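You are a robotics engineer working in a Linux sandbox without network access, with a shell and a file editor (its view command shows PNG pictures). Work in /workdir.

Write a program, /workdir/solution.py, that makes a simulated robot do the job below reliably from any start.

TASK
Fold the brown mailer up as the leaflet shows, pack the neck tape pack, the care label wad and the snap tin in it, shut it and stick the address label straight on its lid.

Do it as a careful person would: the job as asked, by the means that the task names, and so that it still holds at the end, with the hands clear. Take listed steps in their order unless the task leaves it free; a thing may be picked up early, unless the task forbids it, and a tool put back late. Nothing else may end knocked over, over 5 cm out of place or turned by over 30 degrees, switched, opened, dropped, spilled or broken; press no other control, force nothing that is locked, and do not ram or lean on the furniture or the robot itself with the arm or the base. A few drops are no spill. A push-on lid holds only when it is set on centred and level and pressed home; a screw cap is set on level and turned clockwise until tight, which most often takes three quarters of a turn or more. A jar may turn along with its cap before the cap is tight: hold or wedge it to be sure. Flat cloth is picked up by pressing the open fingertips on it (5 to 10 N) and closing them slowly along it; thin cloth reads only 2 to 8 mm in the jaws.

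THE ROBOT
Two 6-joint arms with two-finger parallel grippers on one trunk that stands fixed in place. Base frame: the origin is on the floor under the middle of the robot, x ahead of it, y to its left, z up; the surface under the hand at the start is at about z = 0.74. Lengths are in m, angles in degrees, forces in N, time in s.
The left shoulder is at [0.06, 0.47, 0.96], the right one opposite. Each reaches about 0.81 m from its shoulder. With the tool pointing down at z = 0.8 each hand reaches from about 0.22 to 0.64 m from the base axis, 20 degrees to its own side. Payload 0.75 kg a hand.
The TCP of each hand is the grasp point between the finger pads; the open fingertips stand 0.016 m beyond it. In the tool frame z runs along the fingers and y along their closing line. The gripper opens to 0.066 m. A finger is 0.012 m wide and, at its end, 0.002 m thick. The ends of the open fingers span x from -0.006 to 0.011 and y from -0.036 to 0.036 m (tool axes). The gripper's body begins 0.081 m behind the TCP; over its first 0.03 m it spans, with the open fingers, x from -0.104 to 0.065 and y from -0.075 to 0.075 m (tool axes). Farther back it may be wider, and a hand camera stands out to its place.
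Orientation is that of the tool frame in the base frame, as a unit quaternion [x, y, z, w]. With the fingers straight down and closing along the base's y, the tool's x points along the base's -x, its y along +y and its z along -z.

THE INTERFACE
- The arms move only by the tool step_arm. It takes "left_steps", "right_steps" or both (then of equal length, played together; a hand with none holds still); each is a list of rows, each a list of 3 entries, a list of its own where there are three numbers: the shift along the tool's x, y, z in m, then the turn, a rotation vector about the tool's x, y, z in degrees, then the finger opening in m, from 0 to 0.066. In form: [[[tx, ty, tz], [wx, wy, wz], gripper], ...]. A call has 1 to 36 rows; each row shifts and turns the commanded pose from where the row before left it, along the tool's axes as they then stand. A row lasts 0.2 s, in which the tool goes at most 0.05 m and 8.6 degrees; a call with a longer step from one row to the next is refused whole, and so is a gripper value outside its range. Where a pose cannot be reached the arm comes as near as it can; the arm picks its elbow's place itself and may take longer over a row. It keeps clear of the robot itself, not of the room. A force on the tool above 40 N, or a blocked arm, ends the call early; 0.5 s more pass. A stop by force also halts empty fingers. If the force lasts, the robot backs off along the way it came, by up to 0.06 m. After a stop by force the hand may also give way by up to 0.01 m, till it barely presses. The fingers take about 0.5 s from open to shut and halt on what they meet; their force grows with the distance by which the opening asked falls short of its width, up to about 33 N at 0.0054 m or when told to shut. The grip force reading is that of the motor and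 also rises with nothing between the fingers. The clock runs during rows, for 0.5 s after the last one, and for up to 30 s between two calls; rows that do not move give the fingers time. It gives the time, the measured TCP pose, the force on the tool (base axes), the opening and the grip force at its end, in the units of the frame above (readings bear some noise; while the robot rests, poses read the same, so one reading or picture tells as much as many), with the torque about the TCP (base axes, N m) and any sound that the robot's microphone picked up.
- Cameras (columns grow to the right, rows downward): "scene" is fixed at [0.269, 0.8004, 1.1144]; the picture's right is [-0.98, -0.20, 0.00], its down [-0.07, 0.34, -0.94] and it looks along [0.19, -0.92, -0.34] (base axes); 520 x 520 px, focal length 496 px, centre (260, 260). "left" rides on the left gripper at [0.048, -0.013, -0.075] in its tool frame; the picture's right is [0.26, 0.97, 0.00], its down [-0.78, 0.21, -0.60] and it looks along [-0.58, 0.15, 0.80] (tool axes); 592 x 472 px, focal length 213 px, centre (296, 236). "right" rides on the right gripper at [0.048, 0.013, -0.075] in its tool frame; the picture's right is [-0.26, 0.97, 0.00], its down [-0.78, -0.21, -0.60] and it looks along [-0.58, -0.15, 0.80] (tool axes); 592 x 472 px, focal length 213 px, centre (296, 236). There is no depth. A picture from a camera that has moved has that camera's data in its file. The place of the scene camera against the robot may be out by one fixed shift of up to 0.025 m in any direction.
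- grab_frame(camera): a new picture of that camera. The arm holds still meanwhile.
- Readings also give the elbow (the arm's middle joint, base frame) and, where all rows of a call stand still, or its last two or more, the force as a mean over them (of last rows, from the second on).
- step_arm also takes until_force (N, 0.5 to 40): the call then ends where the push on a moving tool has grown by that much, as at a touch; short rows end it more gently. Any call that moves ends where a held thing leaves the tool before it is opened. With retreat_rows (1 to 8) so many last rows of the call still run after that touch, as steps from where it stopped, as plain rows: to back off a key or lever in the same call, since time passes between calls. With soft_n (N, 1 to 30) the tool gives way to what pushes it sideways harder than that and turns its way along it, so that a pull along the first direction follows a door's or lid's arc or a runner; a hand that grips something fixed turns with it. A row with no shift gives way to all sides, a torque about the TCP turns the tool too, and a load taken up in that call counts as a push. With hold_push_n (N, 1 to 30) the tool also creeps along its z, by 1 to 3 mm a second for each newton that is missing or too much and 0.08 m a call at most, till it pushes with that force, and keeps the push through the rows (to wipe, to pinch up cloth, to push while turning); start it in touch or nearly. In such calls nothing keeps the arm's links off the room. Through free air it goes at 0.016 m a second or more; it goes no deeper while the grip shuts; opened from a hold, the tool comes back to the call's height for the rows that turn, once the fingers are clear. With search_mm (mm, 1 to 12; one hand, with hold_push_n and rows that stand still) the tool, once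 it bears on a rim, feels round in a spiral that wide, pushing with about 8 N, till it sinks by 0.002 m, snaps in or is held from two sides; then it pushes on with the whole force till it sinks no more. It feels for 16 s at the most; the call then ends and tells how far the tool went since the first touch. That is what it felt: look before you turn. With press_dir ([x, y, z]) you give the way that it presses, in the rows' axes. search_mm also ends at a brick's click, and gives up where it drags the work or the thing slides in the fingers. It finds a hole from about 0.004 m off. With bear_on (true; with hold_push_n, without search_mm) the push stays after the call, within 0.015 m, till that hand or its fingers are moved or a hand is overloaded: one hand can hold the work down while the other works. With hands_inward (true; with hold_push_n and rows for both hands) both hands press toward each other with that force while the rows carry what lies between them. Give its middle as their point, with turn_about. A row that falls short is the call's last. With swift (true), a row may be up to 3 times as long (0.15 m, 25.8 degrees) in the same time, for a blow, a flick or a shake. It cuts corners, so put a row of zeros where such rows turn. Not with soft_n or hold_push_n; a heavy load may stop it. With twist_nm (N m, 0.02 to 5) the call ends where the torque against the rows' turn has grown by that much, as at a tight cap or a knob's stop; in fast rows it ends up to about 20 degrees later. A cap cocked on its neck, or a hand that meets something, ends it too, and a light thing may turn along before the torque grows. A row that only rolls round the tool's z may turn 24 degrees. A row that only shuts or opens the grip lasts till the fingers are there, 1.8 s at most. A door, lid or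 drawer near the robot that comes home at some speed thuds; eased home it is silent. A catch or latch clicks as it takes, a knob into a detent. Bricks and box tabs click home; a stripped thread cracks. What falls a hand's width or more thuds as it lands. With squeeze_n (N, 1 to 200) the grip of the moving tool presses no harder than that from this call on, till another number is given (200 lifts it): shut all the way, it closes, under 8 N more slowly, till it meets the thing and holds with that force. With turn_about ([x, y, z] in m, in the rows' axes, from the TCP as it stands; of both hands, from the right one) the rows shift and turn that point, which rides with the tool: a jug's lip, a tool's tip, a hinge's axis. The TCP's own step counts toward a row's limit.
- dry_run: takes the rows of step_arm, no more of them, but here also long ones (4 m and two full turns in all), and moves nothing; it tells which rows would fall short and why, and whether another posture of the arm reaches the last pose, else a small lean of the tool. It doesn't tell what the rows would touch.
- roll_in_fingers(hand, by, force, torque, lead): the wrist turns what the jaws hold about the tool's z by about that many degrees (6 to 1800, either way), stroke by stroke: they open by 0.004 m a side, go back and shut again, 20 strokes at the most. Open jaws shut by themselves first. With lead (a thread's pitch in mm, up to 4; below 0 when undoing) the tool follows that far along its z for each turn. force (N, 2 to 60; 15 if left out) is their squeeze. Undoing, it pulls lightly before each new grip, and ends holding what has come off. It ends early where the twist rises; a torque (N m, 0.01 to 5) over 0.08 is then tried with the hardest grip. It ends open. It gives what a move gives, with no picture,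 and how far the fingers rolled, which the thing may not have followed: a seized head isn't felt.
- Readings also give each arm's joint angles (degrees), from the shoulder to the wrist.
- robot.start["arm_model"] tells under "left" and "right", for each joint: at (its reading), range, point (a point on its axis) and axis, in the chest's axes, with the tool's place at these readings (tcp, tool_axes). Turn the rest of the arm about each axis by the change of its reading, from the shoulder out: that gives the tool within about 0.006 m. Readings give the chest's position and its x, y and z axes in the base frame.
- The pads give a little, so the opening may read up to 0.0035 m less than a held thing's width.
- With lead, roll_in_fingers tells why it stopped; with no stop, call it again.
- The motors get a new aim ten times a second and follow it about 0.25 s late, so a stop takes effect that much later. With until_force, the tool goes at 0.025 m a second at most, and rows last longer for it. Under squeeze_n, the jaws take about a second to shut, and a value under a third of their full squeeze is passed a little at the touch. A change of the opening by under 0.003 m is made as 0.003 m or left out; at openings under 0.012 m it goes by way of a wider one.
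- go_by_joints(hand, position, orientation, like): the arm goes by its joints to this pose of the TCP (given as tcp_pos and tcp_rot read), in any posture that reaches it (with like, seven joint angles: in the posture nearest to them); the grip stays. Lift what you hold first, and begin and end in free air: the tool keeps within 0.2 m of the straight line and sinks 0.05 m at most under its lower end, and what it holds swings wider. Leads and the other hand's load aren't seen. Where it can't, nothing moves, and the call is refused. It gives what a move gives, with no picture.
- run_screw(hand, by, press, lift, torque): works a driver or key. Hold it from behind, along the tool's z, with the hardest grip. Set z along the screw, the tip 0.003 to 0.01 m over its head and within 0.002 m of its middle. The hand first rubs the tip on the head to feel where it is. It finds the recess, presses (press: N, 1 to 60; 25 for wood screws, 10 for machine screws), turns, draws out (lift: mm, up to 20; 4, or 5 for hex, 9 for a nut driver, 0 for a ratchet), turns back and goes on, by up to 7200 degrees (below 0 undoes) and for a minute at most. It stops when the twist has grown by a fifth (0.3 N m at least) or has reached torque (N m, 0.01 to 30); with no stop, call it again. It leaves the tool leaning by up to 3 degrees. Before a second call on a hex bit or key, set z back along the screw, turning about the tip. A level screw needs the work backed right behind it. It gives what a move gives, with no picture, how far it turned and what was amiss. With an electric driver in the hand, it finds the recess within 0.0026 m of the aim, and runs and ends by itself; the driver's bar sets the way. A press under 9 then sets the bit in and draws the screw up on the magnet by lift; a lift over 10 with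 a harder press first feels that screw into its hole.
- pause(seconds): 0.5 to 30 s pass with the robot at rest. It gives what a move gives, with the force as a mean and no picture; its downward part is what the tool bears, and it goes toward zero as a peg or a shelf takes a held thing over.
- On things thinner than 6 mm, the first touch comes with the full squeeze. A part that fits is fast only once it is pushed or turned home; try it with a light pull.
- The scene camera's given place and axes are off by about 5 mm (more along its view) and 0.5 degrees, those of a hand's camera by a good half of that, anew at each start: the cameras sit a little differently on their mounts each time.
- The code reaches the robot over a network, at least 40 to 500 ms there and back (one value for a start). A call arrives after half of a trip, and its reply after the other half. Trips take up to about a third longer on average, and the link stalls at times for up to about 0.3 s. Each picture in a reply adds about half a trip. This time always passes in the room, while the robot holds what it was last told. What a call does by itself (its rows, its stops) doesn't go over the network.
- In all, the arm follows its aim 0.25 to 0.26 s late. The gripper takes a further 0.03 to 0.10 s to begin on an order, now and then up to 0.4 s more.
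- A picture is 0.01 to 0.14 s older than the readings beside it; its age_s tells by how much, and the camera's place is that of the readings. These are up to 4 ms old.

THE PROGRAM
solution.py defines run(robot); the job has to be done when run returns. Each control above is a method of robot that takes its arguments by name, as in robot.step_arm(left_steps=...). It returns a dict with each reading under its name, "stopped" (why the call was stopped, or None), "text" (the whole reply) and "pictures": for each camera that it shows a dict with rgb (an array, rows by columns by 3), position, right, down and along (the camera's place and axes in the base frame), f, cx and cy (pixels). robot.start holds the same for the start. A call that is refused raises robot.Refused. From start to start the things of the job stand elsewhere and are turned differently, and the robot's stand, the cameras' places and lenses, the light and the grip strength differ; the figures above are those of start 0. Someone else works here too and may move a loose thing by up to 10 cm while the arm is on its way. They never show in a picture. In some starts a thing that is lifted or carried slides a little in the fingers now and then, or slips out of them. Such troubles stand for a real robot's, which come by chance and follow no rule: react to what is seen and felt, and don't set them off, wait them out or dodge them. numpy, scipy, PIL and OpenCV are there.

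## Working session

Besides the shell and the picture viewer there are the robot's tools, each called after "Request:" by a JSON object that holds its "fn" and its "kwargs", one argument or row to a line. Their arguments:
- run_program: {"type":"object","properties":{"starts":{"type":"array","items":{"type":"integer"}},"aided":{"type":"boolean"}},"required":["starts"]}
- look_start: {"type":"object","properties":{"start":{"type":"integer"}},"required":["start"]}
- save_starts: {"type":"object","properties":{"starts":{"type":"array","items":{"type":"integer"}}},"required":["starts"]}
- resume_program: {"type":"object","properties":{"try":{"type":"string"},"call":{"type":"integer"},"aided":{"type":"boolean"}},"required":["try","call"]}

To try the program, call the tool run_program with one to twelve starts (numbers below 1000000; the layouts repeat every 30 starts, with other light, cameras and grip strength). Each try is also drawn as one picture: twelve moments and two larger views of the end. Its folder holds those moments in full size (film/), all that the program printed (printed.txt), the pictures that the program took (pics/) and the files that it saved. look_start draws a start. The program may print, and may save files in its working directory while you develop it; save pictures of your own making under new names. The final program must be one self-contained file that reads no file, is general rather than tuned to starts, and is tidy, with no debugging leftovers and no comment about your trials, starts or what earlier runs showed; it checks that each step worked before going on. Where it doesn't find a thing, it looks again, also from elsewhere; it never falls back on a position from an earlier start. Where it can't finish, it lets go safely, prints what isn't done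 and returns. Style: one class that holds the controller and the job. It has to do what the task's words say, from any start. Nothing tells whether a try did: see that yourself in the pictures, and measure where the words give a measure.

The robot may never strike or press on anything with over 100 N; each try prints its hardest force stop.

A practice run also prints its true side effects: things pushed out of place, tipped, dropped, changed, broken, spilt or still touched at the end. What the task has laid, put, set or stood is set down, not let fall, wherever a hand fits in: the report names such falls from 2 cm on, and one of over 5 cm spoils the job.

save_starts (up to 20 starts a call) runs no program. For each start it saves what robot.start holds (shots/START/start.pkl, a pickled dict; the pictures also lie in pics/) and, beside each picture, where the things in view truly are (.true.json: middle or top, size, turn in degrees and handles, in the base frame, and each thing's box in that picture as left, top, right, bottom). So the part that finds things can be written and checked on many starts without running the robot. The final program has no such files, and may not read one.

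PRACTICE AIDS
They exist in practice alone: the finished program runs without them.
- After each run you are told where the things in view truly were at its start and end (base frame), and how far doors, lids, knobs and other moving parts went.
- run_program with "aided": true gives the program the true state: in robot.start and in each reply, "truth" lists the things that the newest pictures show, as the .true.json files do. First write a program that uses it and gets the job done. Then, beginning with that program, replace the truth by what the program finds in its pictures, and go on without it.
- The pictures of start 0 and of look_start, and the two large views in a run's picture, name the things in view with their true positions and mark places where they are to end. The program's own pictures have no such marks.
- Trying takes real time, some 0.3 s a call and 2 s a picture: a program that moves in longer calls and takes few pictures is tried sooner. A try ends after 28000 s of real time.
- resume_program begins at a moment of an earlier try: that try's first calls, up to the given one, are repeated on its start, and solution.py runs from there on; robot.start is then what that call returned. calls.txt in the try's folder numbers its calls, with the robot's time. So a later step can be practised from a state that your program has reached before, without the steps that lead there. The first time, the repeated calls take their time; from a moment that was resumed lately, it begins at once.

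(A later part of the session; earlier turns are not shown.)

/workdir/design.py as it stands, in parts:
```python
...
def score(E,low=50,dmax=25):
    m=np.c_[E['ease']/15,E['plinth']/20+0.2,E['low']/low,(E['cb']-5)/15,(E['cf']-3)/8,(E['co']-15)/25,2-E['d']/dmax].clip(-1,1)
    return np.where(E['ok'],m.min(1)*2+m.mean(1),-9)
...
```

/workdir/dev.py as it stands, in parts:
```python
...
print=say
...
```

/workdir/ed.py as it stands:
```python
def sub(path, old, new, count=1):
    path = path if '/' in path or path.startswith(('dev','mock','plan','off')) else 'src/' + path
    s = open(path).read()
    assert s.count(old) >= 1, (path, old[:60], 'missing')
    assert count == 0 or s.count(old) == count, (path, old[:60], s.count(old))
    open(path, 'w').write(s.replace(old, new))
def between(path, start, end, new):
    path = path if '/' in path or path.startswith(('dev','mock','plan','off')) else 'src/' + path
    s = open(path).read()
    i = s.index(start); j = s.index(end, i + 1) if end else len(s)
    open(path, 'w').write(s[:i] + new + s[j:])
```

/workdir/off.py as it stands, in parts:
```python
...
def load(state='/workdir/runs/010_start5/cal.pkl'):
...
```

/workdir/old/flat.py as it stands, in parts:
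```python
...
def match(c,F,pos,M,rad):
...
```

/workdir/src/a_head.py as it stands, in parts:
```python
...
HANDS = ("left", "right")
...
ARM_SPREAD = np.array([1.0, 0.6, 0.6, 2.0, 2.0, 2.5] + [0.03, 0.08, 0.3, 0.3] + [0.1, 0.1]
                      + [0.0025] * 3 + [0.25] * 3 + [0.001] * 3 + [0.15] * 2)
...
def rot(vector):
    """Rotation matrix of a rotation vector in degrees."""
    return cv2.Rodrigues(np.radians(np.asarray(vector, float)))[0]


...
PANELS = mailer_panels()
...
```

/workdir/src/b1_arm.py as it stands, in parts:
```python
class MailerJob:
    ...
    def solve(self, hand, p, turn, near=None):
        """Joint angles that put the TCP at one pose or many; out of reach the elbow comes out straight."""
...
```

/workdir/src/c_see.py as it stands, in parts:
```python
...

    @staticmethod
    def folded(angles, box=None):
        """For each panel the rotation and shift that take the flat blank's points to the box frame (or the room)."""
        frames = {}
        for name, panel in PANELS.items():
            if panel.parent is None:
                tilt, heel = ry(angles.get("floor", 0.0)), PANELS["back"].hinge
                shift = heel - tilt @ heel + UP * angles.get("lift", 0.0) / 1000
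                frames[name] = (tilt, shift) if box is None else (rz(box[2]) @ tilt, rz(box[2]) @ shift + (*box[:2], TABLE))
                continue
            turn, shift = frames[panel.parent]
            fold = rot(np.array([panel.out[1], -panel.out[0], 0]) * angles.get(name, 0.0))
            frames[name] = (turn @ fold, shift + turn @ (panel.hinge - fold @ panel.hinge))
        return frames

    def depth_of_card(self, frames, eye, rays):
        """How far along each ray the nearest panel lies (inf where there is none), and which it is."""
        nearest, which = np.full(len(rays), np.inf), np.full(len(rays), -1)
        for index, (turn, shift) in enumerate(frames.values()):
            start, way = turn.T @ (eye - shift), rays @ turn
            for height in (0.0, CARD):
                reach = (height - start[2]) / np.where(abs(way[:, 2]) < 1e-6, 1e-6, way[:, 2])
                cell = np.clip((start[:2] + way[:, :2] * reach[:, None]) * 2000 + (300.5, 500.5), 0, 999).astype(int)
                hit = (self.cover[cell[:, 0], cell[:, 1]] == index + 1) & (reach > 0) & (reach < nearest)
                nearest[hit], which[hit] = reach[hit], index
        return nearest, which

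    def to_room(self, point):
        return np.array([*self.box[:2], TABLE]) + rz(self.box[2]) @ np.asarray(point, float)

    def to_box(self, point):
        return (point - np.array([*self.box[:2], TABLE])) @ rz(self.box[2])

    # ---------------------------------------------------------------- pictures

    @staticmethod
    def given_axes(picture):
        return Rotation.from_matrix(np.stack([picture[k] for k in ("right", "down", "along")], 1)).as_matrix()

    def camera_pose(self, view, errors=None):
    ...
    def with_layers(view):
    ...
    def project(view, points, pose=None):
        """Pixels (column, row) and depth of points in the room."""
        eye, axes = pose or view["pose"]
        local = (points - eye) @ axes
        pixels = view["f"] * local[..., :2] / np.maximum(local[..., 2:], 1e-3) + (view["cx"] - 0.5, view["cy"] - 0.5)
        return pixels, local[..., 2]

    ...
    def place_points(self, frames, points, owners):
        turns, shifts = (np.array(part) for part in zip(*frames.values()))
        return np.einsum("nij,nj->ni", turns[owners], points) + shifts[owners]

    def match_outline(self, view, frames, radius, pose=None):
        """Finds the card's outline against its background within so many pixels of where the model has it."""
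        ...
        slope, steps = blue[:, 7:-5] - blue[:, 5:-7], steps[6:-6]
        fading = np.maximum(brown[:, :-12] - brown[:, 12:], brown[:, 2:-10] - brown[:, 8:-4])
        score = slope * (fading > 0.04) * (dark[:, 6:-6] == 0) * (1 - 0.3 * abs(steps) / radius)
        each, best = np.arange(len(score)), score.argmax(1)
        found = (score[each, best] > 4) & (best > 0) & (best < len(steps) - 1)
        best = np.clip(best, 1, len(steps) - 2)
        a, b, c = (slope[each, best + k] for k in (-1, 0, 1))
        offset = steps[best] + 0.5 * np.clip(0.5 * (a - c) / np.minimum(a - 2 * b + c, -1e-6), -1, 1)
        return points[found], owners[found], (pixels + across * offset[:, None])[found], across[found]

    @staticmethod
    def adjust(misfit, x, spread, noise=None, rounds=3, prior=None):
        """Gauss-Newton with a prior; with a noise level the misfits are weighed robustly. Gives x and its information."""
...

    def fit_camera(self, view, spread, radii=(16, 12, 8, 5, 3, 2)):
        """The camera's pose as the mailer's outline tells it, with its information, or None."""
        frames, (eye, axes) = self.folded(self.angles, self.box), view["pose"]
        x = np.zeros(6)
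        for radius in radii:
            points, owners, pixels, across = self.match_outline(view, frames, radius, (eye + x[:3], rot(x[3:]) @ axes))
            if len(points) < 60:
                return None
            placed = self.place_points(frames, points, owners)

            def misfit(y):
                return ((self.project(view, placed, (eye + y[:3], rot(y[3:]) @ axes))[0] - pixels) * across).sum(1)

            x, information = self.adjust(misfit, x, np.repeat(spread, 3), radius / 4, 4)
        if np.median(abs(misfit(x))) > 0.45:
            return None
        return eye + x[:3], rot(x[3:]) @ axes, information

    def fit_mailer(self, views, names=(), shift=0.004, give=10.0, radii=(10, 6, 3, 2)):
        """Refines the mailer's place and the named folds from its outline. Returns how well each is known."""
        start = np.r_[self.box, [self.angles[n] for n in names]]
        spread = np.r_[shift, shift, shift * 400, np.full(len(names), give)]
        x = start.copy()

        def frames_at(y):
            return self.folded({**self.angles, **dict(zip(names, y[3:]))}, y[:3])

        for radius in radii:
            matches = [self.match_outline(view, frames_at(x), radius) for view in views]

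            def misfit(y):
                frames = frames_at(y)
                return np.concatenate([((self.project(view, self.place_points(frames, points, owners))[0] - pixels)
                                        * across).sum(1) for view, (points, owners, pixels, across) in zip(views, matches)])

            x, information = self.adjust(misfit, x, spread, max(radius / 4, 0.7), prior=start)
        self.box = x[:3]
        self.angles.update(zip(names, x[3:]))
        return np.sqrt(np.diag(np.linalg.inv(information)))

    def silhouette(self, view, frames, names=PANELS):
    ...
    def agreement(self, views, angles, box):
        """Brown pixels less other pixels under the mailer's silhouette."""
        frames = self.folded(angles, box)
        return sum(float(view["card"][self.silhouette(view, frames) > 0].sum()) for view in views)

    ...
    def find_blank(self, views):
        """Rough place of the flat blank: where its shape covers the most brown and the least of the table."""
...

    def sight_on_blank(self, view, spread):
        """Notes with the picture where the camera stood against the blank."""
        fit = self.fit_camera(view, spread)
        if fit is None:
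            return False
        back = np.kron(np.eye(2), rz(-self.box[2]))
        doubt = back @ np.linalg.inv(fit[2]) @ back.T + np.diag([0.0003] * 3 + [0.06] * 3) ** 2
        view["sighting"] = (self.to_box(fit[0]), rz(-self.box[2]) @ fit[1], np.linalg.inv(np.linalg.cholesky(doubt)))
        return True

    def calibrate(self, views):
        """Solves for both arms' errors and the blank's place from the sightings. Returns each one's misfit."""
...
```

View /workdir/dbg/a.png

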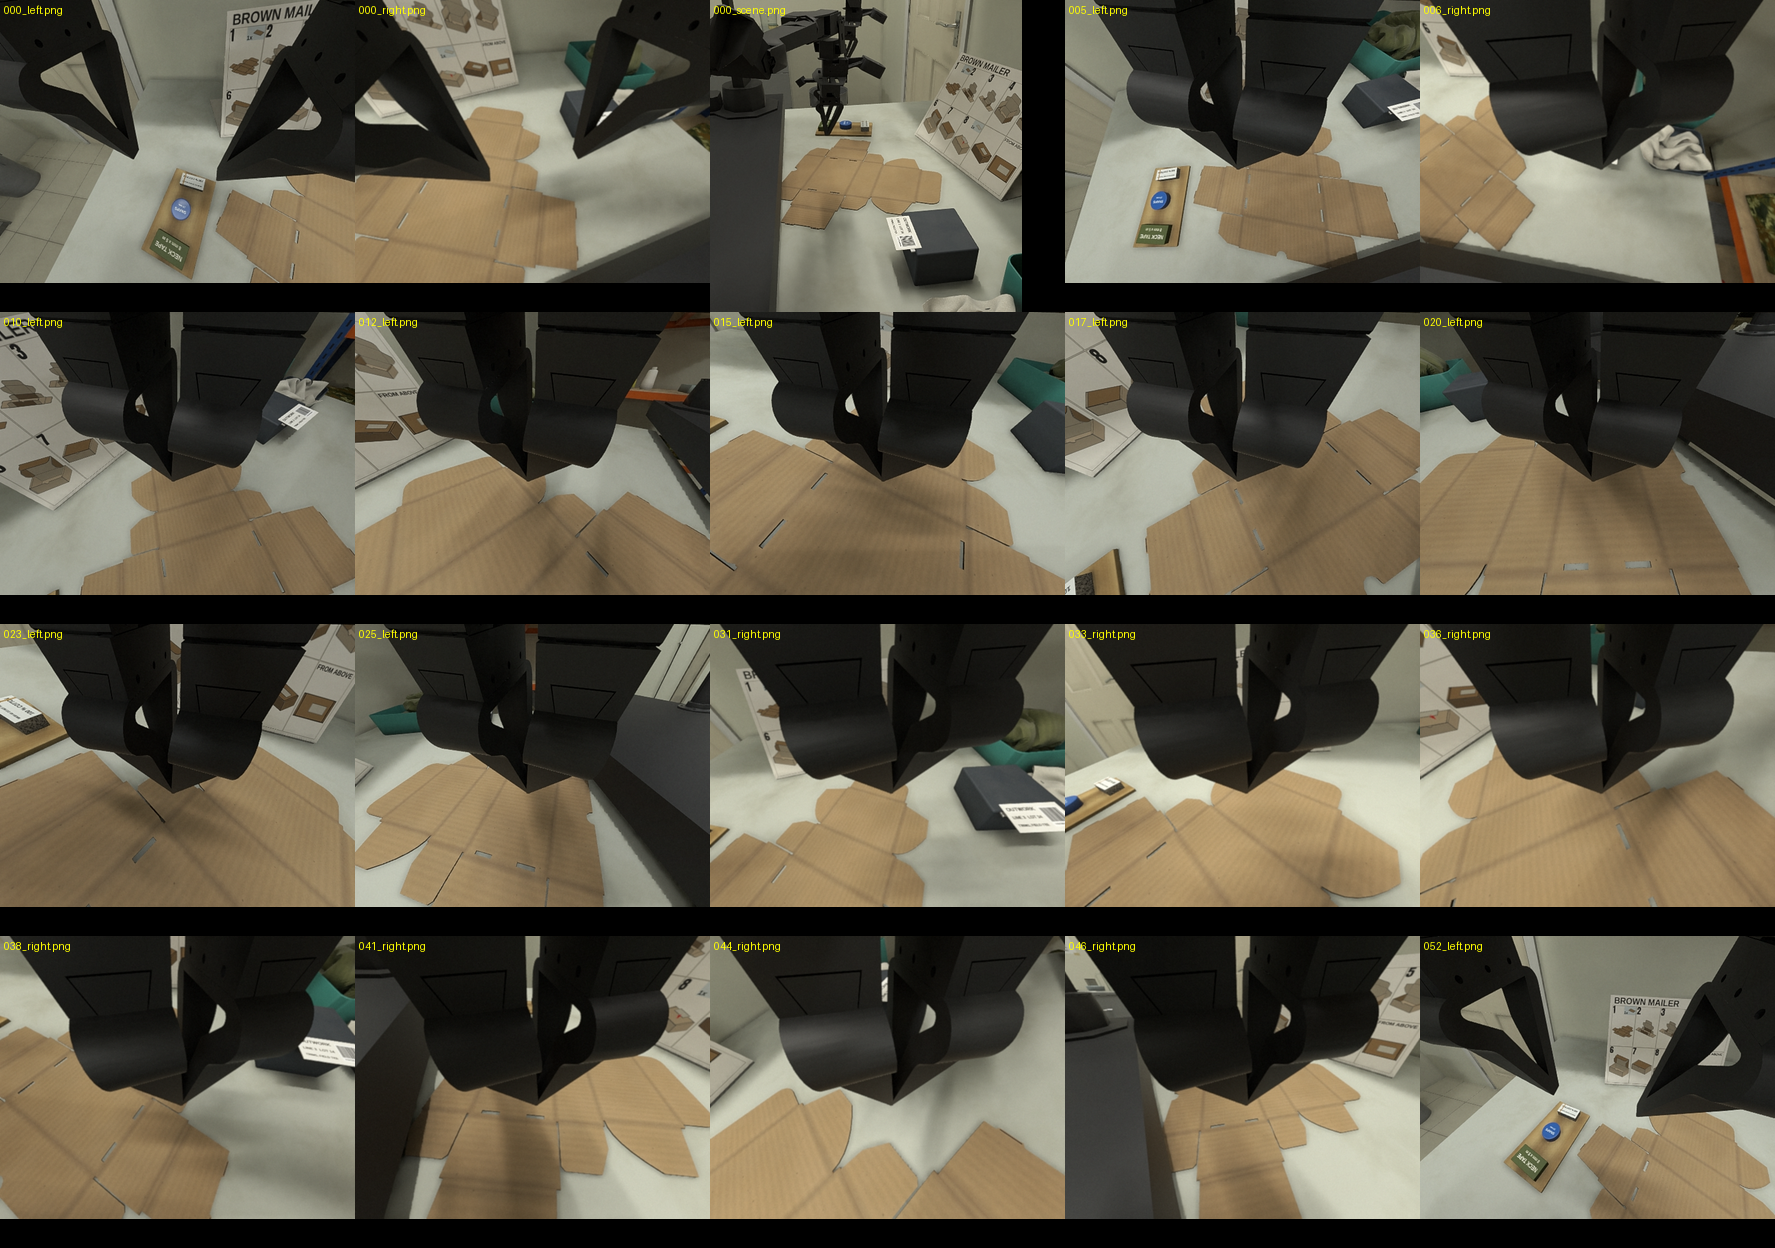

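```bash
cd /workdir && ls runs/087_start1/pics | head -8; cat runs/087_start1/pics/010_left.json | head -c 600; echo; ls runs/087_start1 | head -30 | tr '\n' ' '; python3 - <<'E'
from ed import *
C='c_see.py'
between(C,'    def fit_camera(','    def fit_mailer(','''    @staticmethod
    def climb(score, x, steps):
        """The nearby x with the best score, found by ever smaller steps."""
        best = score(x)
        for scale in (1, 0.5, 0.25):
            for _ in range(12):
                tried = x + np.vstack([np.diag(steps), -np.diag(steps)]) * scale
                scores = [score(y) for y in tried]
                if max(scores) <= best:
                    break
                x, best = tried[np.argmax(scores)], max(scores)
        return x

    def fit_camera(self, view, roughly):
        """The camera's pose as the mailer's outline tells it, with its information, or None."""
        frames, (eye, axes) = self.folded(self.angles, self.box), self.camera_pose(view)
        spread = np.repeat((0.01, 3.0), 3)

        def at(y):
            return eye + y[:3], rot(y[3:]) @ axes

        x = np.zeros(6)
        if roughly:
            x = self.climb(lambda y: self.agreement([{**view, "pose": at(y)}], self.angles, self.box)
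                           - 150 * ((y / spread) ** 2).sum(), x, spread * 0.7)
        for radius in (14, 9, 6, 4, 3, 2):
            points, owners, pixels, across, share = self.match_outline(view, frames, radius, at(x))
            if len(points) < 60:
                return None
            placed = self.place_points(frames, points, owners)

            def misfit(y):
                return ((self.project(view, placed, at(y))[0] - pixels) * across).sum(1)

            x, information = self.adjust(misfit, x, spread, radius / 4, 4)
        view["share"] = share, np.median(abs(misfit(x)))  #D
        return (*at(x), information) if share > 0.5 and np.median(abs(misfit(x))) < 0.5 else None

''')
sub(C,'''        return points[found], owners[found], (pixels + across * offset[:, None])[found], across[found]
''','''        share = found.sum() / (10 + (dark.max(1) == 0).sum())
        return points[found], owners[found], (pixels + across * offset[:, None])[found], across[found], share
''')
sub(C,'for view, (points, owners, pixels, across) in zip(views, matches)','for view, (points, owners, pixels, across, _) in zip(views, matches)')
sub(C,'''        return np.sqrt(np.diag(np.linalg.inv(information)))
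''','''        return np.mean([match[-1] for match in matches])
''')
sub(C,'x, information = self.adjust(misfit, x, spread, max(radius / 4, 0.7), prior=start)','x = self.adjust(misfit, x, spread, max(radius / 4, 0.7), prior=start)[0]')
sub(C,'Returns how well each is known.','Returns the share of the outline that fits.')
sub(C,'''    def sight_on_blank(self, view, spread):''','''    def sight_on_blank(self, view, roughly):''')
sub(C,'self.fit_camera(view, spread)','self.fit_camera(view, roughly)')
E
cat > calt.py <<'E'
from off import load
import numpy as np,glob,json,sys,cv2,time
g,j=load(); globals().update({k:v for k,v in g.items() if not k.startswith('_') and k not in('print','say')})
import pickle
def views_of(run):
    j.mount=pickle.load(open(run+'/cal.pkl','rb'))['d']['mount']; j.errors={h:np.zeros(len(ARM_SPREAD)) for h in HANDS}; V=[]
    for f in sorted(glob.glob(run+'/pics/*.png'))[3:19]:
        d=json.load(open(f[:-4]+'.json')); c=f.split('_')[-1][:-4]
        v={k:np.array(d[k]) for k in('position','right','down','along')}; v.update(f=d['f'],cx=d['cx'],cy=d['cy'],rgb=cv2.imread(f)[...,::-1].copy(),camera=c)
        place,axes=j.mount[c]; turn=j.given_axes(v)@axes.T; v['q']=j.solve(c,v['position']-turn@place,turn); v['pose']=j.camera_pose(v); V.append(j.with_layers(v))
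    return V
if __name__=='__main__':
  for run in sys.argv[1:]:
    V=views_of('runs/'+run); j.angles=dict.fromkeys(PANELS,0.0); print(run,j.find_blank(V[:2]),j.box*(1000,1000,1)); t=time.time()
    S=[v for v in V[2:] if j.sight_on_blank(v,True)]; print([tuple(np.round(v.get('share',(0,0)),2).tolist()) for v in V[2:]])
    print(len(S),j.calibrate(S).round(1),j.box*(1000,1000,1),time.time()-t)
    S=[v for v in V[2:] if j.sight_on_blank(v,False)]; print([tuple(np.round(v.get('share',(0,0)),2).tolist()) for v in V[2:]])
    print(len(S),j.calibrate(S).round(1),j.box*(1000,1000,1),time.time()-t); print({h:j.errors[h][:6].round(1) for h in HANDS})
E
python3 calt.py 087_start1 087_start8 087_start12
```

```text
000_left.json
000_left.png
000_right.json
000_right.png
000_scene.json
000_scene.png
005_left.json
005_left.png
{"position": [0.371, 0.1527, 1.0309], "right": [0.549, 0.8358, -0.0048], "down": [0.6733, -0.4389, 0.595], "along": [0.4952, -0.3298, -0.8037], "f": 212.8, "cx": 296.0, "cy": 236.0, "age_s": 0.046}
cal.pkl calls.txt film film.png out.txt over46.pkl pics printed.txt s001.png s002.png s003.png s004.png s005.png s006.png s007.png s008.png s009.png s010.png s011.png s012.png s013.png s014.png s015.png s016.png solution.py trace.txt view100.pkl view102.pkl view111.pkl view50.pkl 087_start1 True [304. 108. -18.]
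[(0.95, 0.12), (0.95, 0.12), (0.96, 0.12), (0.97, 0.1), (0.49, 0.26), (0.91, 0.09), (0.97, 0.13), (0.96, 0.11), (0.95, 0.12), (0.93, 0.13), (0.92, 0.11), (0.95, 0.13), (0.91, 0.18), (0.95, 0.11)]
13 [1.1 0.4 1.2 0.9 0.9 0.7 1.4 1.2 1.3 1.3 1.  1.2 0.6] [301.7 149.9 -23.9] 3.0173065662384033
[(0.95, 0.11), (0.95, 0.12), (0.96, 0.12), (0.97, 0.11), (0.96, 0.16), (0.93, 0.11), (0.97, 0.13), (0.96, 0.11), (0.95, 0.12), (0.94, 0.11), (0.96, 0.12), (0.95, 0.13), (0.91, 0.18), (0.95, 0.11)]
14 [1.1 0.4 1.1 0.9 0.6 1.  0.7 1.1 1.2 1.2 1.  0.9 1.3 0.6] [301.8 150.  -23.9] 3.917724132537842
{'left': array([ 1.1,  0.2,  0. , -4.1,  2.9, -3.1]), 'right': array([-0.4, -0.2,  0.4,  1.9,  1.9,  0.5])}
087_start8 True [288. -16.   3.]
[(0.92, 0.1), (0.97, 0.12), (0.97, 0.15), (0.95, 0.13), (0.92, 0.16), (0.94, 0.11), (1.03, 0.12), (0.96, 0.12), (0.95, 0.11), (0.87, 0.09), (0.95, 0.14), (0.98, 0.13), (0.94, 0.12), (1.0, 0.13)]
14 [1.2 0.6 0.7 0.6 1.  1.  1.4 1.7 0.9 1.7 1.1 0.8 2.  0.3] [304.8 -33.2   4.2] 3.102266788482666
[(0.92, 0.1), (0.97, 0.11), (0.97, 0.16), (0.95, 0.13), (0.92, 0.16), (0.94, 0.11), (1.04, 0.13), (0.96, 0.11), (0.96, 0.11), (0.88, 0.09), (0.94, 0.15), (0.98, 0.13), (0.94, 0.12), (1.01, 0.13)]
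14 [1.1 0.7 0.7 0.6 1.  1.  1.5 1.8 0.9 1.7 1.1 0.8 1.9 0.3] [304.9 -33.3   4.2] 3.9828784465789795
{'left': array([-0.9, -0.2,  0.2,  2.1,  1.6,  0.5]), 'right': array([ 1.4,  0.3,  0.4, -3.5, -0.8,  1.8])}
087_start12 True [324. 128. -39.]
[(0.99, 0.13), (1.05, 0.13), (0.99, 0.14), (0.94, 0.14), (0.97, 0.12), (0.94, 0.09), (1.0, 0.12), (0.97, 0.11), (1.02, 0.1), (0.89, 0.13), (0.93, 0.14), (0.96, 0.14), (0.94, 0.12), (0.91, 0.11)]
14 [0.8 1.5 0.9 1.3 0.8 0.5 0.6 1.7 1.1 0.9 1.  1.4 1.5 1.1] [317.7 149.3 -37. ] 2.4108309745788574
[(0.99, 0.14), (1.05, 0.13), (0.99, 0.14), (0.94, 0.14), (0.97, 0.12), (0.94, 0.09), (0.99, 0.12), (0.97, 0.1), (1.02, 0.1), (0.89, 0.12), (0.93, 0.14), (0.96, 0.13), (0.94, 0.12), (0.91, 0.11)]
14 [0.7 1.5 0.9 1.3 0.8 0.4 0.6 1.7 1.1 0.9 1.  1.4 1.5 1.1] [317.7 149.4 -37. ] 3.2830491065979004
{'left': array([-0.9,  0.1,  0. , -0.1,  1.9, -0. ]), 'right': array([ 0.1, -0. , -0.6,  2. , -0.9, -0.2])}
```

```bash
cd /workdir && wc -l src/*.py && cat src/a_head.py src/b1_arm.py
```

```text
  188 src/a_head.py
  244 src/b1_arm.py
  144 src/b2_room.py
  320 src/c_see.py
   35 src/d_job.py
  368 src/e_fold.py
  101 src/f_lid.py
   38 src/g_pack.py
   49 src/h_label.py
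   17 src/i_job.py
 1504 total
"""Folds a roll-end mailer, packs it, shuts it and labels it.

Lengths are in metres and angles in degrees. The box frame has its origin under
the middle of the mailer's floor, u toward the lid, v to the left and w up.
"""
import copy
import re
from collections import namedtuple
from operator import methodcaller

import cv2
import numpy as np
from scipy.ndimage import distance_transform_edt, map_coordinates
from scipy.spatial import cKDTree
from scipy.spatial.transform import Rotation

HANDS = ("left", "right")
SIDE = {"left": 1, "right": -1}
OTHER = {"left": "right", "right": "left"}
UP = np.array([0.0, 0.0, 1.0])
DOWN = np.diag([-1.0, 1.0, -1.0])
TABLE = 0.74
PLINTH = (0.184, 0.86)  # the robot's plinth: below this height the hands keep ahead of this x
LEAFLET = (0.62, 0.21)  # the leaflet stands beyond this x, within this y of the middle
MAP_CORNER, MAP_CELL, MAP_CELLS = np.array([0.1, -0.7, TABLE]), 0.005, (140, 290, 44)
OPEN = 0.066
ROW_TIME = 0.2
NEAR = 0.02  # a camera sees nothing nearer than this

# The arm: links, joint ranges, stiffness (N m a degree) and where the fingertips end.
UPPER_ARM = np.array([0.06, 0.0, 0.3])
FOREARM = 0.3
HAND = 0.1997
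TIP = 0.016
RANGES = np.array([[-173, 173], [-102, 68], [14, 176], [-173, 173], [-103, 124], [-173, 173]])
EASY = np.array([[-173, 173], [-102, 68], [22, 176], [-173, 173], [8, 124], [-173, 173]])
STIFFNESS = np.radians([130.0, 190.0, 230.0, 30.0, 60.0, 20.0])

# Spread of an arm's unknowns: joint zeros, joint give, joint play, camera shift and turn, foot shift and tilt.
ARM_SPREAD = np.array([1.0, 0.6, 0.6, 2.0, 2.0, 2.5] + [0.03, 0.08, 0.3, 0.3] + [0.1, 0.1]
                      + [0.0025] * 3 + [0.25] * 3 + [0.001] * 3 + [0.15] * 2)

CARD = 0.003
Aim = namedtuple("Aim", "p turn gap push", defaults=(None, (0.0, 0.0, 0.0)))
Panel = namedtuple("Panel", "parent hinge out outline")
Item = namedtuple("Item", "size berth tilt")

# Each item's length, width and height, its place across the box (mm), and its tilt as it is set down there.
ITEMS = {"neck tape pack": Item((70, 36, 17), -49, -18), "care label wad": Item((58, 28, 18), 53, 18),
         "snap tin": Item((43, 43, 18), 4, 0)}


def rot(vector):
    """Rotation matrix of a rotation vector in degrees."""
    return cv2.Rodrigues(np.radians(np.asarray(vector, float)))[0]


def rotvec(matrix):
    return Rotation.from_matrix(matrix).as_rotvec(degrees=True)


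def rx(angle):
    return rot([angle, 0, 0])


def ry(angle):
    return rot([0, angle, 0])


def rz(angle):
    return rot([0, 0, angle])


def unit(vector):
    vector = np.asarray(vector, float)
    return vector / (np.linalg.norm(vector, axis=-1, keepdims=True) + 1e-12)


def wrap(angle, period=360.0):
    return (angle + period / 2) % period - period / 2


def facing(heading, lean=0.0, roll=0.0):
    """Tool axes: fingers down and leant toward the heading; without roll the camera is on the lower side."""
    return rz(heading) @ ry(-lean) @ DOWN @ rz(roll)


def pointing(along, camera):
    """Tool axes from the way the fingers point and the side the camera is on."""
    z = unit(along)
    x = unit(camera - z * np.dot(camera, z))
    return np.column_stack([x, np.cross(z, x), z])


def pose(point, turn, gap=0.0, push=(0, 0, 0), finger=0):
    """An aim from millimetres: for the point between the fingertips, or for the tip of one finger (1 or -1)."""
    return Aim((np.array(point) - finger * turn[:, 1] * gap / 2) / 1000, turn, gap / 1000, np.array(push, float))


def moved(aim, turn, shift):
    return Aim(turn @ aim.p + shift, turn @ aim.turn, aim.gap, turn @ aim.push)


def pushing(aim, *force):
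    return aim._replace(push=np.array(force, float))


def shifted(aim, shift):
    return aim._replace(p=aim.p + shift)


def drawn_back(aim, distance):
    return aim._replace(p=aim.p - aim.turn[:, 2] * distance, push=np.zeros(3))


def sin(angle):
    return np.sin(np.radians(angle))


def cos(angle):
    return np.cos(np.radians(angle))


def mailer_panels():
    """The blank as it lies flat: each panel's parent, hinge, way out from the hinge and outline (mm)."""
    def mirrored(half):
        return half + [(u, -v) for u, v in half[::-1]]

    panels = {
        "floor": (None, (0, 0), (1, 0), mirrored([(-56.6, 93.2), (56.6, 93.2)])),
        "front": ("floor", (-56.6, 0), (-1, 0),
                  mirrored([(-109.3, 0.1), (-112.3, 7.3), (-119.6, 10.3), (-119.6, 90), (-56.6, 90)])),
        "back": ("floor", (56.6, 0), (1, 0), mirrored([(56.6, 90), (119.6, 90)])),
        "lid": ("back", (119.6, 0), (1, 0), mirrored([(119.6, 82.3), (229, 82.3)])),
        "tuck": ("lid", (229, 0), (1, 0), mirrored([(229, 77.6), (268.7, 77.6), (281.4, 72.3), (286.7, 59.6)])),
    }
    ear = [(59.7, 90), (59.7, 139.7), (62.7, 142.7), (101.8, 142.7), (116.8, 115.9), (116.8, 90)]
    inner = [(53.9, 163.2), (51, 224.7), (39, 224.7), (38, 227.5), (20, 227.5), (19, 224.7)]
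    wing = [(122, 81.6), (126.5, 98.3), (136, 111.6), (149, 122.8), (166, 136.3), (204.2, 136.3), (223.1, 83),
            (223.1, 81.6)]
    sided = {
        "front ear": ("front", 90, [(-u, v) for u, v in ear]),
        "back ear": ("back", 90, ear),
        "outer": ("floor", 93.2, [(-58.1, 93.2), (-58.1, 156.3), (58.1, 156.3), (58.1, 93.2)]),
        "top": ("outer", 156.3, [(-53.9, 156.3), (-53.9, 163.2), (53.9, 163.2), (53.9, 156.3)]),
        "inner": ("top", 163.2, inner + [(-u, v) for u, v in inner[::-1]]),
        "wing": ("lid", 81.6, wing),
    }
    for hand, side in SIDE.items():
        for name, (parent, hinge, outline) in sided.items():
            parent = f"{hand} {parent}" if parent in sided else parent
            panels[f"{hand} {name}"] = (parent, (0, side * hinge), (0, side), [(u, side * v) for u, v in outline])
    return {name: Panel(parent, np.array([*hinge, 500 * CARD]) / 1000, np.array([*out, 0.0]), np.array(outline) / 1000)
            for name, (parent, hinge, out, outline) in panels.items()}


def block(xs, ys, behind, step=15):
    """Points all over a block of the gripper (mm; tool axes, from the fingertips)."""
    spans = [np.linspace(a, b, max(2, round((b - a) / step) + 1)) for a, b in (xs, ys, behind)]
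    return np.stack(np.meshgrid(*spans), -1).reshape(-1, 3) * (0.001, 0.001, -0.001)


def finger_edges():
    """Points along the four edges of the finger on the +y side (tool axes, from its tip)."""
    behind = np.r_[0:56:4, 60:90:8]
    width = np.interp(behind, (0, 14, 40, 55, 70), (7, 8.5, 21, 28, 24))
    faces = (behind / 16, np.interp(behind, (0, 40, 55), (2.5, 21, 25)))
    return np.vstack([np.c_[2 + side * width, face, -behind] for side in (-1, 1) for face in faces]) / 1000


FINGER = finger_edges()
GRIPPER_BODY = np.vstack([block((-30, 30), (-75, 75), (97, 112)), block((-35, 30), (-30, 30), (125, 230), 30),
                          block((-110, -50), (-25, 25), (112, 150), 20), block((45, 65), (-25, 25), (83, 105), 20)])
PANELS = mailer_panels()
SLOTS = [np.array([(17.5, 84.6), (41.5, 84.6), (41.5, 89.3), (17.5, 89.3)]) * (su, sv) / 1000
         for su in (1, -1) for sv in (1, -1)]
# Where each hand looks at the blank from: u, v and w (mm), heading, lean and roll.
SIGHTINGS = ((100, 50, 200, 30, 0, 0), (90, -20, 110, 50, 25, 0), (40, 40, 70, 60, 12, -70), (20, 100, 100, 60, -5, -20),
             (0, 60, 80, 60, 10, 45), (80, 130, 60, 50, 15, -80), (-30, 100, 130, 70, 20, 20))
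WALLS = {"front": (70, 110), "back": (60, 110), "lid": (-60, 0)}
LID_PINCH = pose((170, 66, 1.5), pointing((-sin(33), -cos(33), 0), np.array([1.0, 0, 0])))
FRONT_PINCH = pose((-100, 40, 1.5), pointing((cos(12), -sin(12), 0), np.array([0, 1.0, 0])))


class Setback(Exception):
    """A step did not work and could not be mended."""


class MailerJob:
    def __init__(self, robot):
        self.robot = robot
        self.reading = robot.start
        self.shoulder = {h: np.array(robot.start["arm_model"][h]["point"][1]) + robot.start["chest position"]
                         for h in HANDS}
        self.errors = {h: np.zeros(len(ARM_SPREAD)) for h in HANDS}
        self.mount, self.command, self.aim, self.planned = {}, {}, {}, {}
        self.slack = {h: np.zeros(6) for h in HANDS}
        self.trim = {h: np.zeros((2, 6)) for h in HANDS}
        for h in HANDS:
            p, turn = self.read_pose(h)
            picture = robot.start["pictures"][h]
            self.mount[h] = (turn.T @ (picture["position"] - p), turn.T @ self.given_axes(picture))
            self.take_over(h, OPEN)
        self.box = np.zeros(3)
        self.angles = dict.fromkeys(PANELS, 0.0)
        self.clicks = 0
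        self.rehearsal = None
        self.prepare_model()
        self.map_room([])

    # ---------------------------------------------------------------- kinematics

    def chain(self, hand, q):
        """Joint axes, points on them, and the TCP's place and axes for these joint angles."""
        s, shoulder = -SIDE[hand], self.shoulder[hand]
        waist = rz(s * q[0])
        upper = waist @ ry(q[1])
        fore = upper @ ry(q[2])
        elbow = shoulder + upper @ UPPER_ARM
        wrist = elbow + fore[:, 2] * FOREARM
        pitch = fore @ rz(s * q[3]) @ ry(q[4])
        turn = pitch @ rz(s * q[5])
        axes = np.array([s * UP, upper[:, 1], upper[:, 1], s * fore[:, 2], pitch[:, 1], s * turn[:, 2]])
        return axes, np.array([shoulder, shoulder, elbow, wrist, wrist, wrist]), wrist + turn[:, 2] * HAND, turn

    def solve(self, hand, p, turn, near=None):
        """Joint angles that put the TCP at one pose or many; out of reach the elbow comes out straight."""
        x, y, z = np.moveaxis(p - turn[..., 2] * HAND - self.shoulder[hand], -1, 0)
        upper, offset = np.linalg.norm(UPPER_ARM), np.arctan2(UPPER_ARM[0], UPPER_ARM[2])
        bend = np.arccos(np.clip((x * x + y * y + z * z - upper ** 2 - FOREARM ** 2) / (2 * upper * FOREARM), -1, 1))
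        lean = np.arctan2(np.hypot(x, y), z) - np.arctan2(FOREARM * np.sin(bend), upper + FOREARM * np.cos(bend))
        waist = np.arctan2(y, x)
        m = Rotation.from_euler("ZY", np.stack([waist, lean + bend], -1)).inv().as_matrix() @ turn
        wrist = [np.arctan2(m[..., 1, 2], m[..., 0, 2]), np.arccos(np.clip(m[..., 2, 2], -1, 1)),
                 np.arctan2(m[..., 2, 1], -m[..., 2, 0])]
        s = -SIDE[hand]
        q = np.degrees(np.stack([waist, lean - offset, bend + offset, *wrist], -1)) * (s, 1, 1, s, 1, s)
        if near is None:
            return q
        return min(q, wrap(q * (1, 1, 1, 1, -1, 1) + (0, 0, 0, 180, 0, 180)), key=lambda q: abs(wrap(q - near)).sum())

    def ease(self, hand, tips, turns):
        """How many degrees the arm keeps from its joint stops, a straight elbow and a straight wrist at these poses."""
        q = self.solve(hand, tips - TIP * turns[..., 2], turns)
        return np.minimum(q - EASY[:, 0], EASY[:, 1] - q).min(-1)

    def load(self, hand, q):
        """The torque that the arm's own weight puts on each joint."""
        axes, points, _, turn = self.chain(hand, q)
        masses = ((1, 0.8, 0.25 * points[1] + 0.75 * points[2]), (2, 0.75, (points[2] + points[3]) / 2),
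                  (4, 0.75, points[3] + 0.085 * turn[:, 2]))
        torque = np.zeros(6)
        for last, mass, middle in masses:
            arm = middle - points
            torque[:last + 1] += (9.8 * mass * (arm[:, 0] * axes[:, 1] - arm[:, 1] * axes[:, 0]))[:last + 1]
        return torque

    def joint_errors(self, hand, q, errors):
        torque = self.load(hand, q)
        shift = errors[:6].copy()
        shift[1:5] += errors[6:10] * torque[1:5]
        shift[3:5] += errors[10:12] * np.tanh(torque[3:5] / 0.05)
        return shift

    def true_pose(self, hand, q, errors=None):
        """Where the TCP truly is at these joint readings."""
        errors = self.errors[hand] if errors is None else errors
        p, turn = self.chain(hand, q + self.joint_errors(hand, q, errors))[2:]
        tilt = rot([*errors[21:23], 0])
        return self.shoulder[hand] + errors[18:21] + tilt @ (p - self.shoulder[hand]), tilt @ turn

    def joints_for(self, hand, tip, turn, near=None):
        """The joint readings at which the fingertips truly stand there, or None out of reach."""
        errors = self.errors[hand]
        back = rot([*errors[21:23], 0]).T
        p = self.shoulder[hand] + back @ (tip - TIP * turn[:, 2] - self.shoulder[hand] - errors[18:21])
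        q = self.solve(hand, p, back @ turn, near)
        q = q - self.joint_errors(hand, q, errors)
        return q if np.all((q > RANGES[:, 0]) & (q < RANGES[:, 1])) else None

    def read_pose(self, hand):
        turn = Rotation.from_quat(self.reading[f"{hand}_tcp_rot"]).as_matrix()
        return np.array(self.reading[f"{hand}_tcp_pos"]), turn

    def joints(self, hand):
        coarse = np.delete(self.reading[f"{hand}_joint angles"], 2)
        fine = self.solve(hand, *self.read_pose(hand), coarse)
        return coarse if abs(fine - coarse).max() > 1 else (fine + coarse) / 2

    def tip(self, hand):
        """The true place of the fingertips and the tool's axes."""
        if self.rehearsal is not None:
            return self.aim[hand][:2]
        p, turn = self.true_pose(hand, self.joints(hand))
        return p + TIP * turn[:, 2], turn

    # ---------------------------------------------------------------- motion

    def send(self, rows, **options):
        if self.rehearsal is None:
            self.reading = self.robot.step_arm(**{f"{hand}_steps": steps for hand, steps in rows.items()}, **options)
            self.clicks += self.reading["text"].count("click")

    def take_over(self, hand, gap):
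        """Carries on from the measured pose, which is what the robot commands after a stop."""
        self.command[hand] = self.read_pose(hand)
        self.aim[hand] = Aim(*self.tip(hand), gap)
        self.planned[hand] = self.joints(hand)

    def jump(self, hand, tip, turn):
        """Goes by the joints to a pose in free air, which also pins down the commanded pose."""
        q = self.joints_for(hand, tip, turn)
        p, axes = self.chain(hand, q)[2:]
        self.reading = self.robot.go_by_joints(hand=hand, position=p.tolist(), like=np.insert(q, 2, 0).tolist(),
                                               orientation=Rotation.from_matrix(axes).as_quat().tolist())
        self.take_over(hand, self.aim[hand].gap)
        if not self.reading["stopped"]:
            self.command[hand] = (p, axes)

    def lead(self, hand, q, slack):
        """How far the command has to lead each joint against its friction and sag."""
        torque = self.load(hand, q)
        friction = np.array([0.19, 0.5 + 0.08 * abs(torque[1]), 0.45, 0.18, 0.27, 0.17])
        sag = np.array([0, 0.2, 0.17, 0, 0.1, 0]) + np.array([0, 0.17, 0, 0.8, 0.55, 0]) * torque
        share = (slack + 1) / 2
        return slack * friction - sag + (1 - share) * self.trim[hand][0] + share * self.trim[hand][1]

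    def give(self, hand, q, aim):
        """How far the command has to lie beyond each joint for the fingertips to push as the aim asks."""
        axes, points = self.chain(hand, q)[:2]
        return np.cross(axes, aim.p - points) @ np.asarray(aim.push) / STIFFNESS

    def rows_to(self, hand, aims, gently=False):
        """Rows of step_arm that take the hand through these aims, one row each. Gently, the lead changes sides slowly."""
        poses, q, slack, most = [], self.planned[hand], self.slack[hand], 0.25 if gently else 2
        wanted = q + self.give(hand, q, self.aim[hand])
        for aim in aims:
            before, q = q, self.joints_for(hand, aim.p, aim.turn, q)
            if q is None or abs(q - before).max() > 60:
                raise Setback(f"the {hand} hand cannot reach {np.round(aim.p, 3)}")
            before, wanted = wanted, q + self.give(hand, q, aim)
            slack = np.clip(slack + np.clip((wanted - before) / 0.08, -most, most), -1, 1)
            poses.append((*self.chain(hand, wanted + self.lead(hand, q, slack))[2:], aim.gap))
        rows, (p, turn) = [], self.command[hand]
        for goal, axes, gap in poses:
            shift, spin = turn.T @ (goal - p), rotvec(turn.T @ axes)
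            scale = max(1.0, np.linalg.norm(shift) / 0.049, np.linalg.norm(spin) / 8.5)
            rows.append([(shift / scale).tolist(), (spin / scale).tolist(), float(gap)])
            p, turn = p + turn @ shift / scale, turn @ rot(spin / scale)
        return rows, (p, turn), q, slack

    def move(self, paths, speed=0.12, spin=35.0, wait=0, free=True, carrying=False, gently=False, **options):
        """Takes the hands through their aims together, in straight lines. Returns False after a stop.

        Springy card between the fingers can look like a lost load, so that only counts when carrying."""
        paths = {h: [path] if isinstance(path, Aim) else list(path) for h, path in paths.items()}
        steps, last = {h: [] for h in paths}, {h: self.aim[h] for h in paths}
        for i in range(max(map(len, paths.values()))):
            goals = {h: path[min(i, len(path) - 1)] for h, path in paths.items()}
            turns = {h: rotvec(last[h].turn.T @ goals[h].turn) for h in paths}
            count = max(max(np.linalg.norm(goals[h].p - last[h].p) / speed, np.linalg.norm(turns[h]) / spin,
                            np.linalg.norm(np.subtract(goals[h].push, last[h].push)) / (5 if gently else 25)) for h in paths)
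            count = max(1, int(np.ceil(count / ROW_TIME - 1e-6)))
            for h, goal in goals.items():
                a, gap = last[h], last[h].gap if goal.gap is None else goal.gap
                steps[h] += [Aim(a.p + (goal.p - a.p) * t, a.turn @ rot(turns[h] * t), gap,
                                 np.add(a.push, np.subtract(goal.push, a.push) * t))
                             for t in np.arange(1, count + 1) / count]
                last[h] = steps[h][-1]
        if self.rehearsal is not None:
            self.rehearsal += [(h, aim) for h in paths for aim in steps[h][::-3]]
            self.aim.update(last)
            return True
        for h in paths:
            steps[h] += [last[h]] * wait
            self.rows_to(h, steps[h][::2] + steps[h][-1:])
        first = 0
        while first < max(map(len, steps.values())):
            plans = {h: self.rows_to(h, steps[h][first:first + 36], gently) for h in paths}
            self.send({h: plan[0] for h, plan in plans.items()}, **options)
            for h, (rows, self.command[h], self.planned[h], self.slack[h]) in plans.items():
                self.aim[h] = steps[h][first + len(rows) - 1]
            if not self.reading["stopped"]:
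                first += 36
                continue
            self.after_stop(paths)
            row = re.search(r"row (\d+).*left the tool", self.reading["stopped"])
            if carrying or not row:
                return False
            first = min(first + int(row[1]), max(map(len, steps.values())) - 1)
        if free:
            for h in paths:
                self.learn_friction(h, 0.4)
        return True

    def after_stop(self, hands):
        for h in hands:
            self.take_over(h, self.aim[h].gap)

    def learn_friction(self, hand, gain):
        miss = self.planned[hand] - self.joints(hand)
        for row, way in enumerate((-1, 1)):
            driven = self.slack[hand] * way > 0.99
            self.trim[hand][row] = np.clip(self.trim[hand][row] + gain * miss * driven, -1.0, 1.0)

    def settle(self, *hands, within=0.0012, tries=3):
        """Nudges the joints until the fingertips stand at their aims."""
        for _ in range(tries):
            off = [h for h in hands if np.linalg.norm(self.tip(h)[0] - self.aim[h].p) > within]
            if not off:
                return
            for h in off:
                self.learn_friction(h, 0.5)
                self.planned[h] = self.joints(h)
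            self.move({h: self.aim[h] for h in off}, wait=1)

    def relax(self, hand):
        """Takes the lead against friction out of the command, so that the joints do not creep."""
        if self.rehearsal is None:
            self.slack[hand] = np.zeros(6)
            rows, self.command[hand] = self.rows_to(hand, [self.aim[hand]])[:2]
            self.send({hand: rows})

    def grip(self, hand, gap, wait=2, **options):
        """Works the fingers alone and returns the opening that they reach (both in millimetres)."""
        gap = gap / 1000
        self.aim[hand] = self.aim[hand]._replace(gap=gap)
        self.send({hand: [[[0, 0, 0], [0, 0, 0], gap]] * wait}, **options)
        if self.reading["stopped"] and self.rehearsal is None:
            self.after_stop([hand])
        return 1000 * self.reading[f"{hand}_finger_gap"]
```

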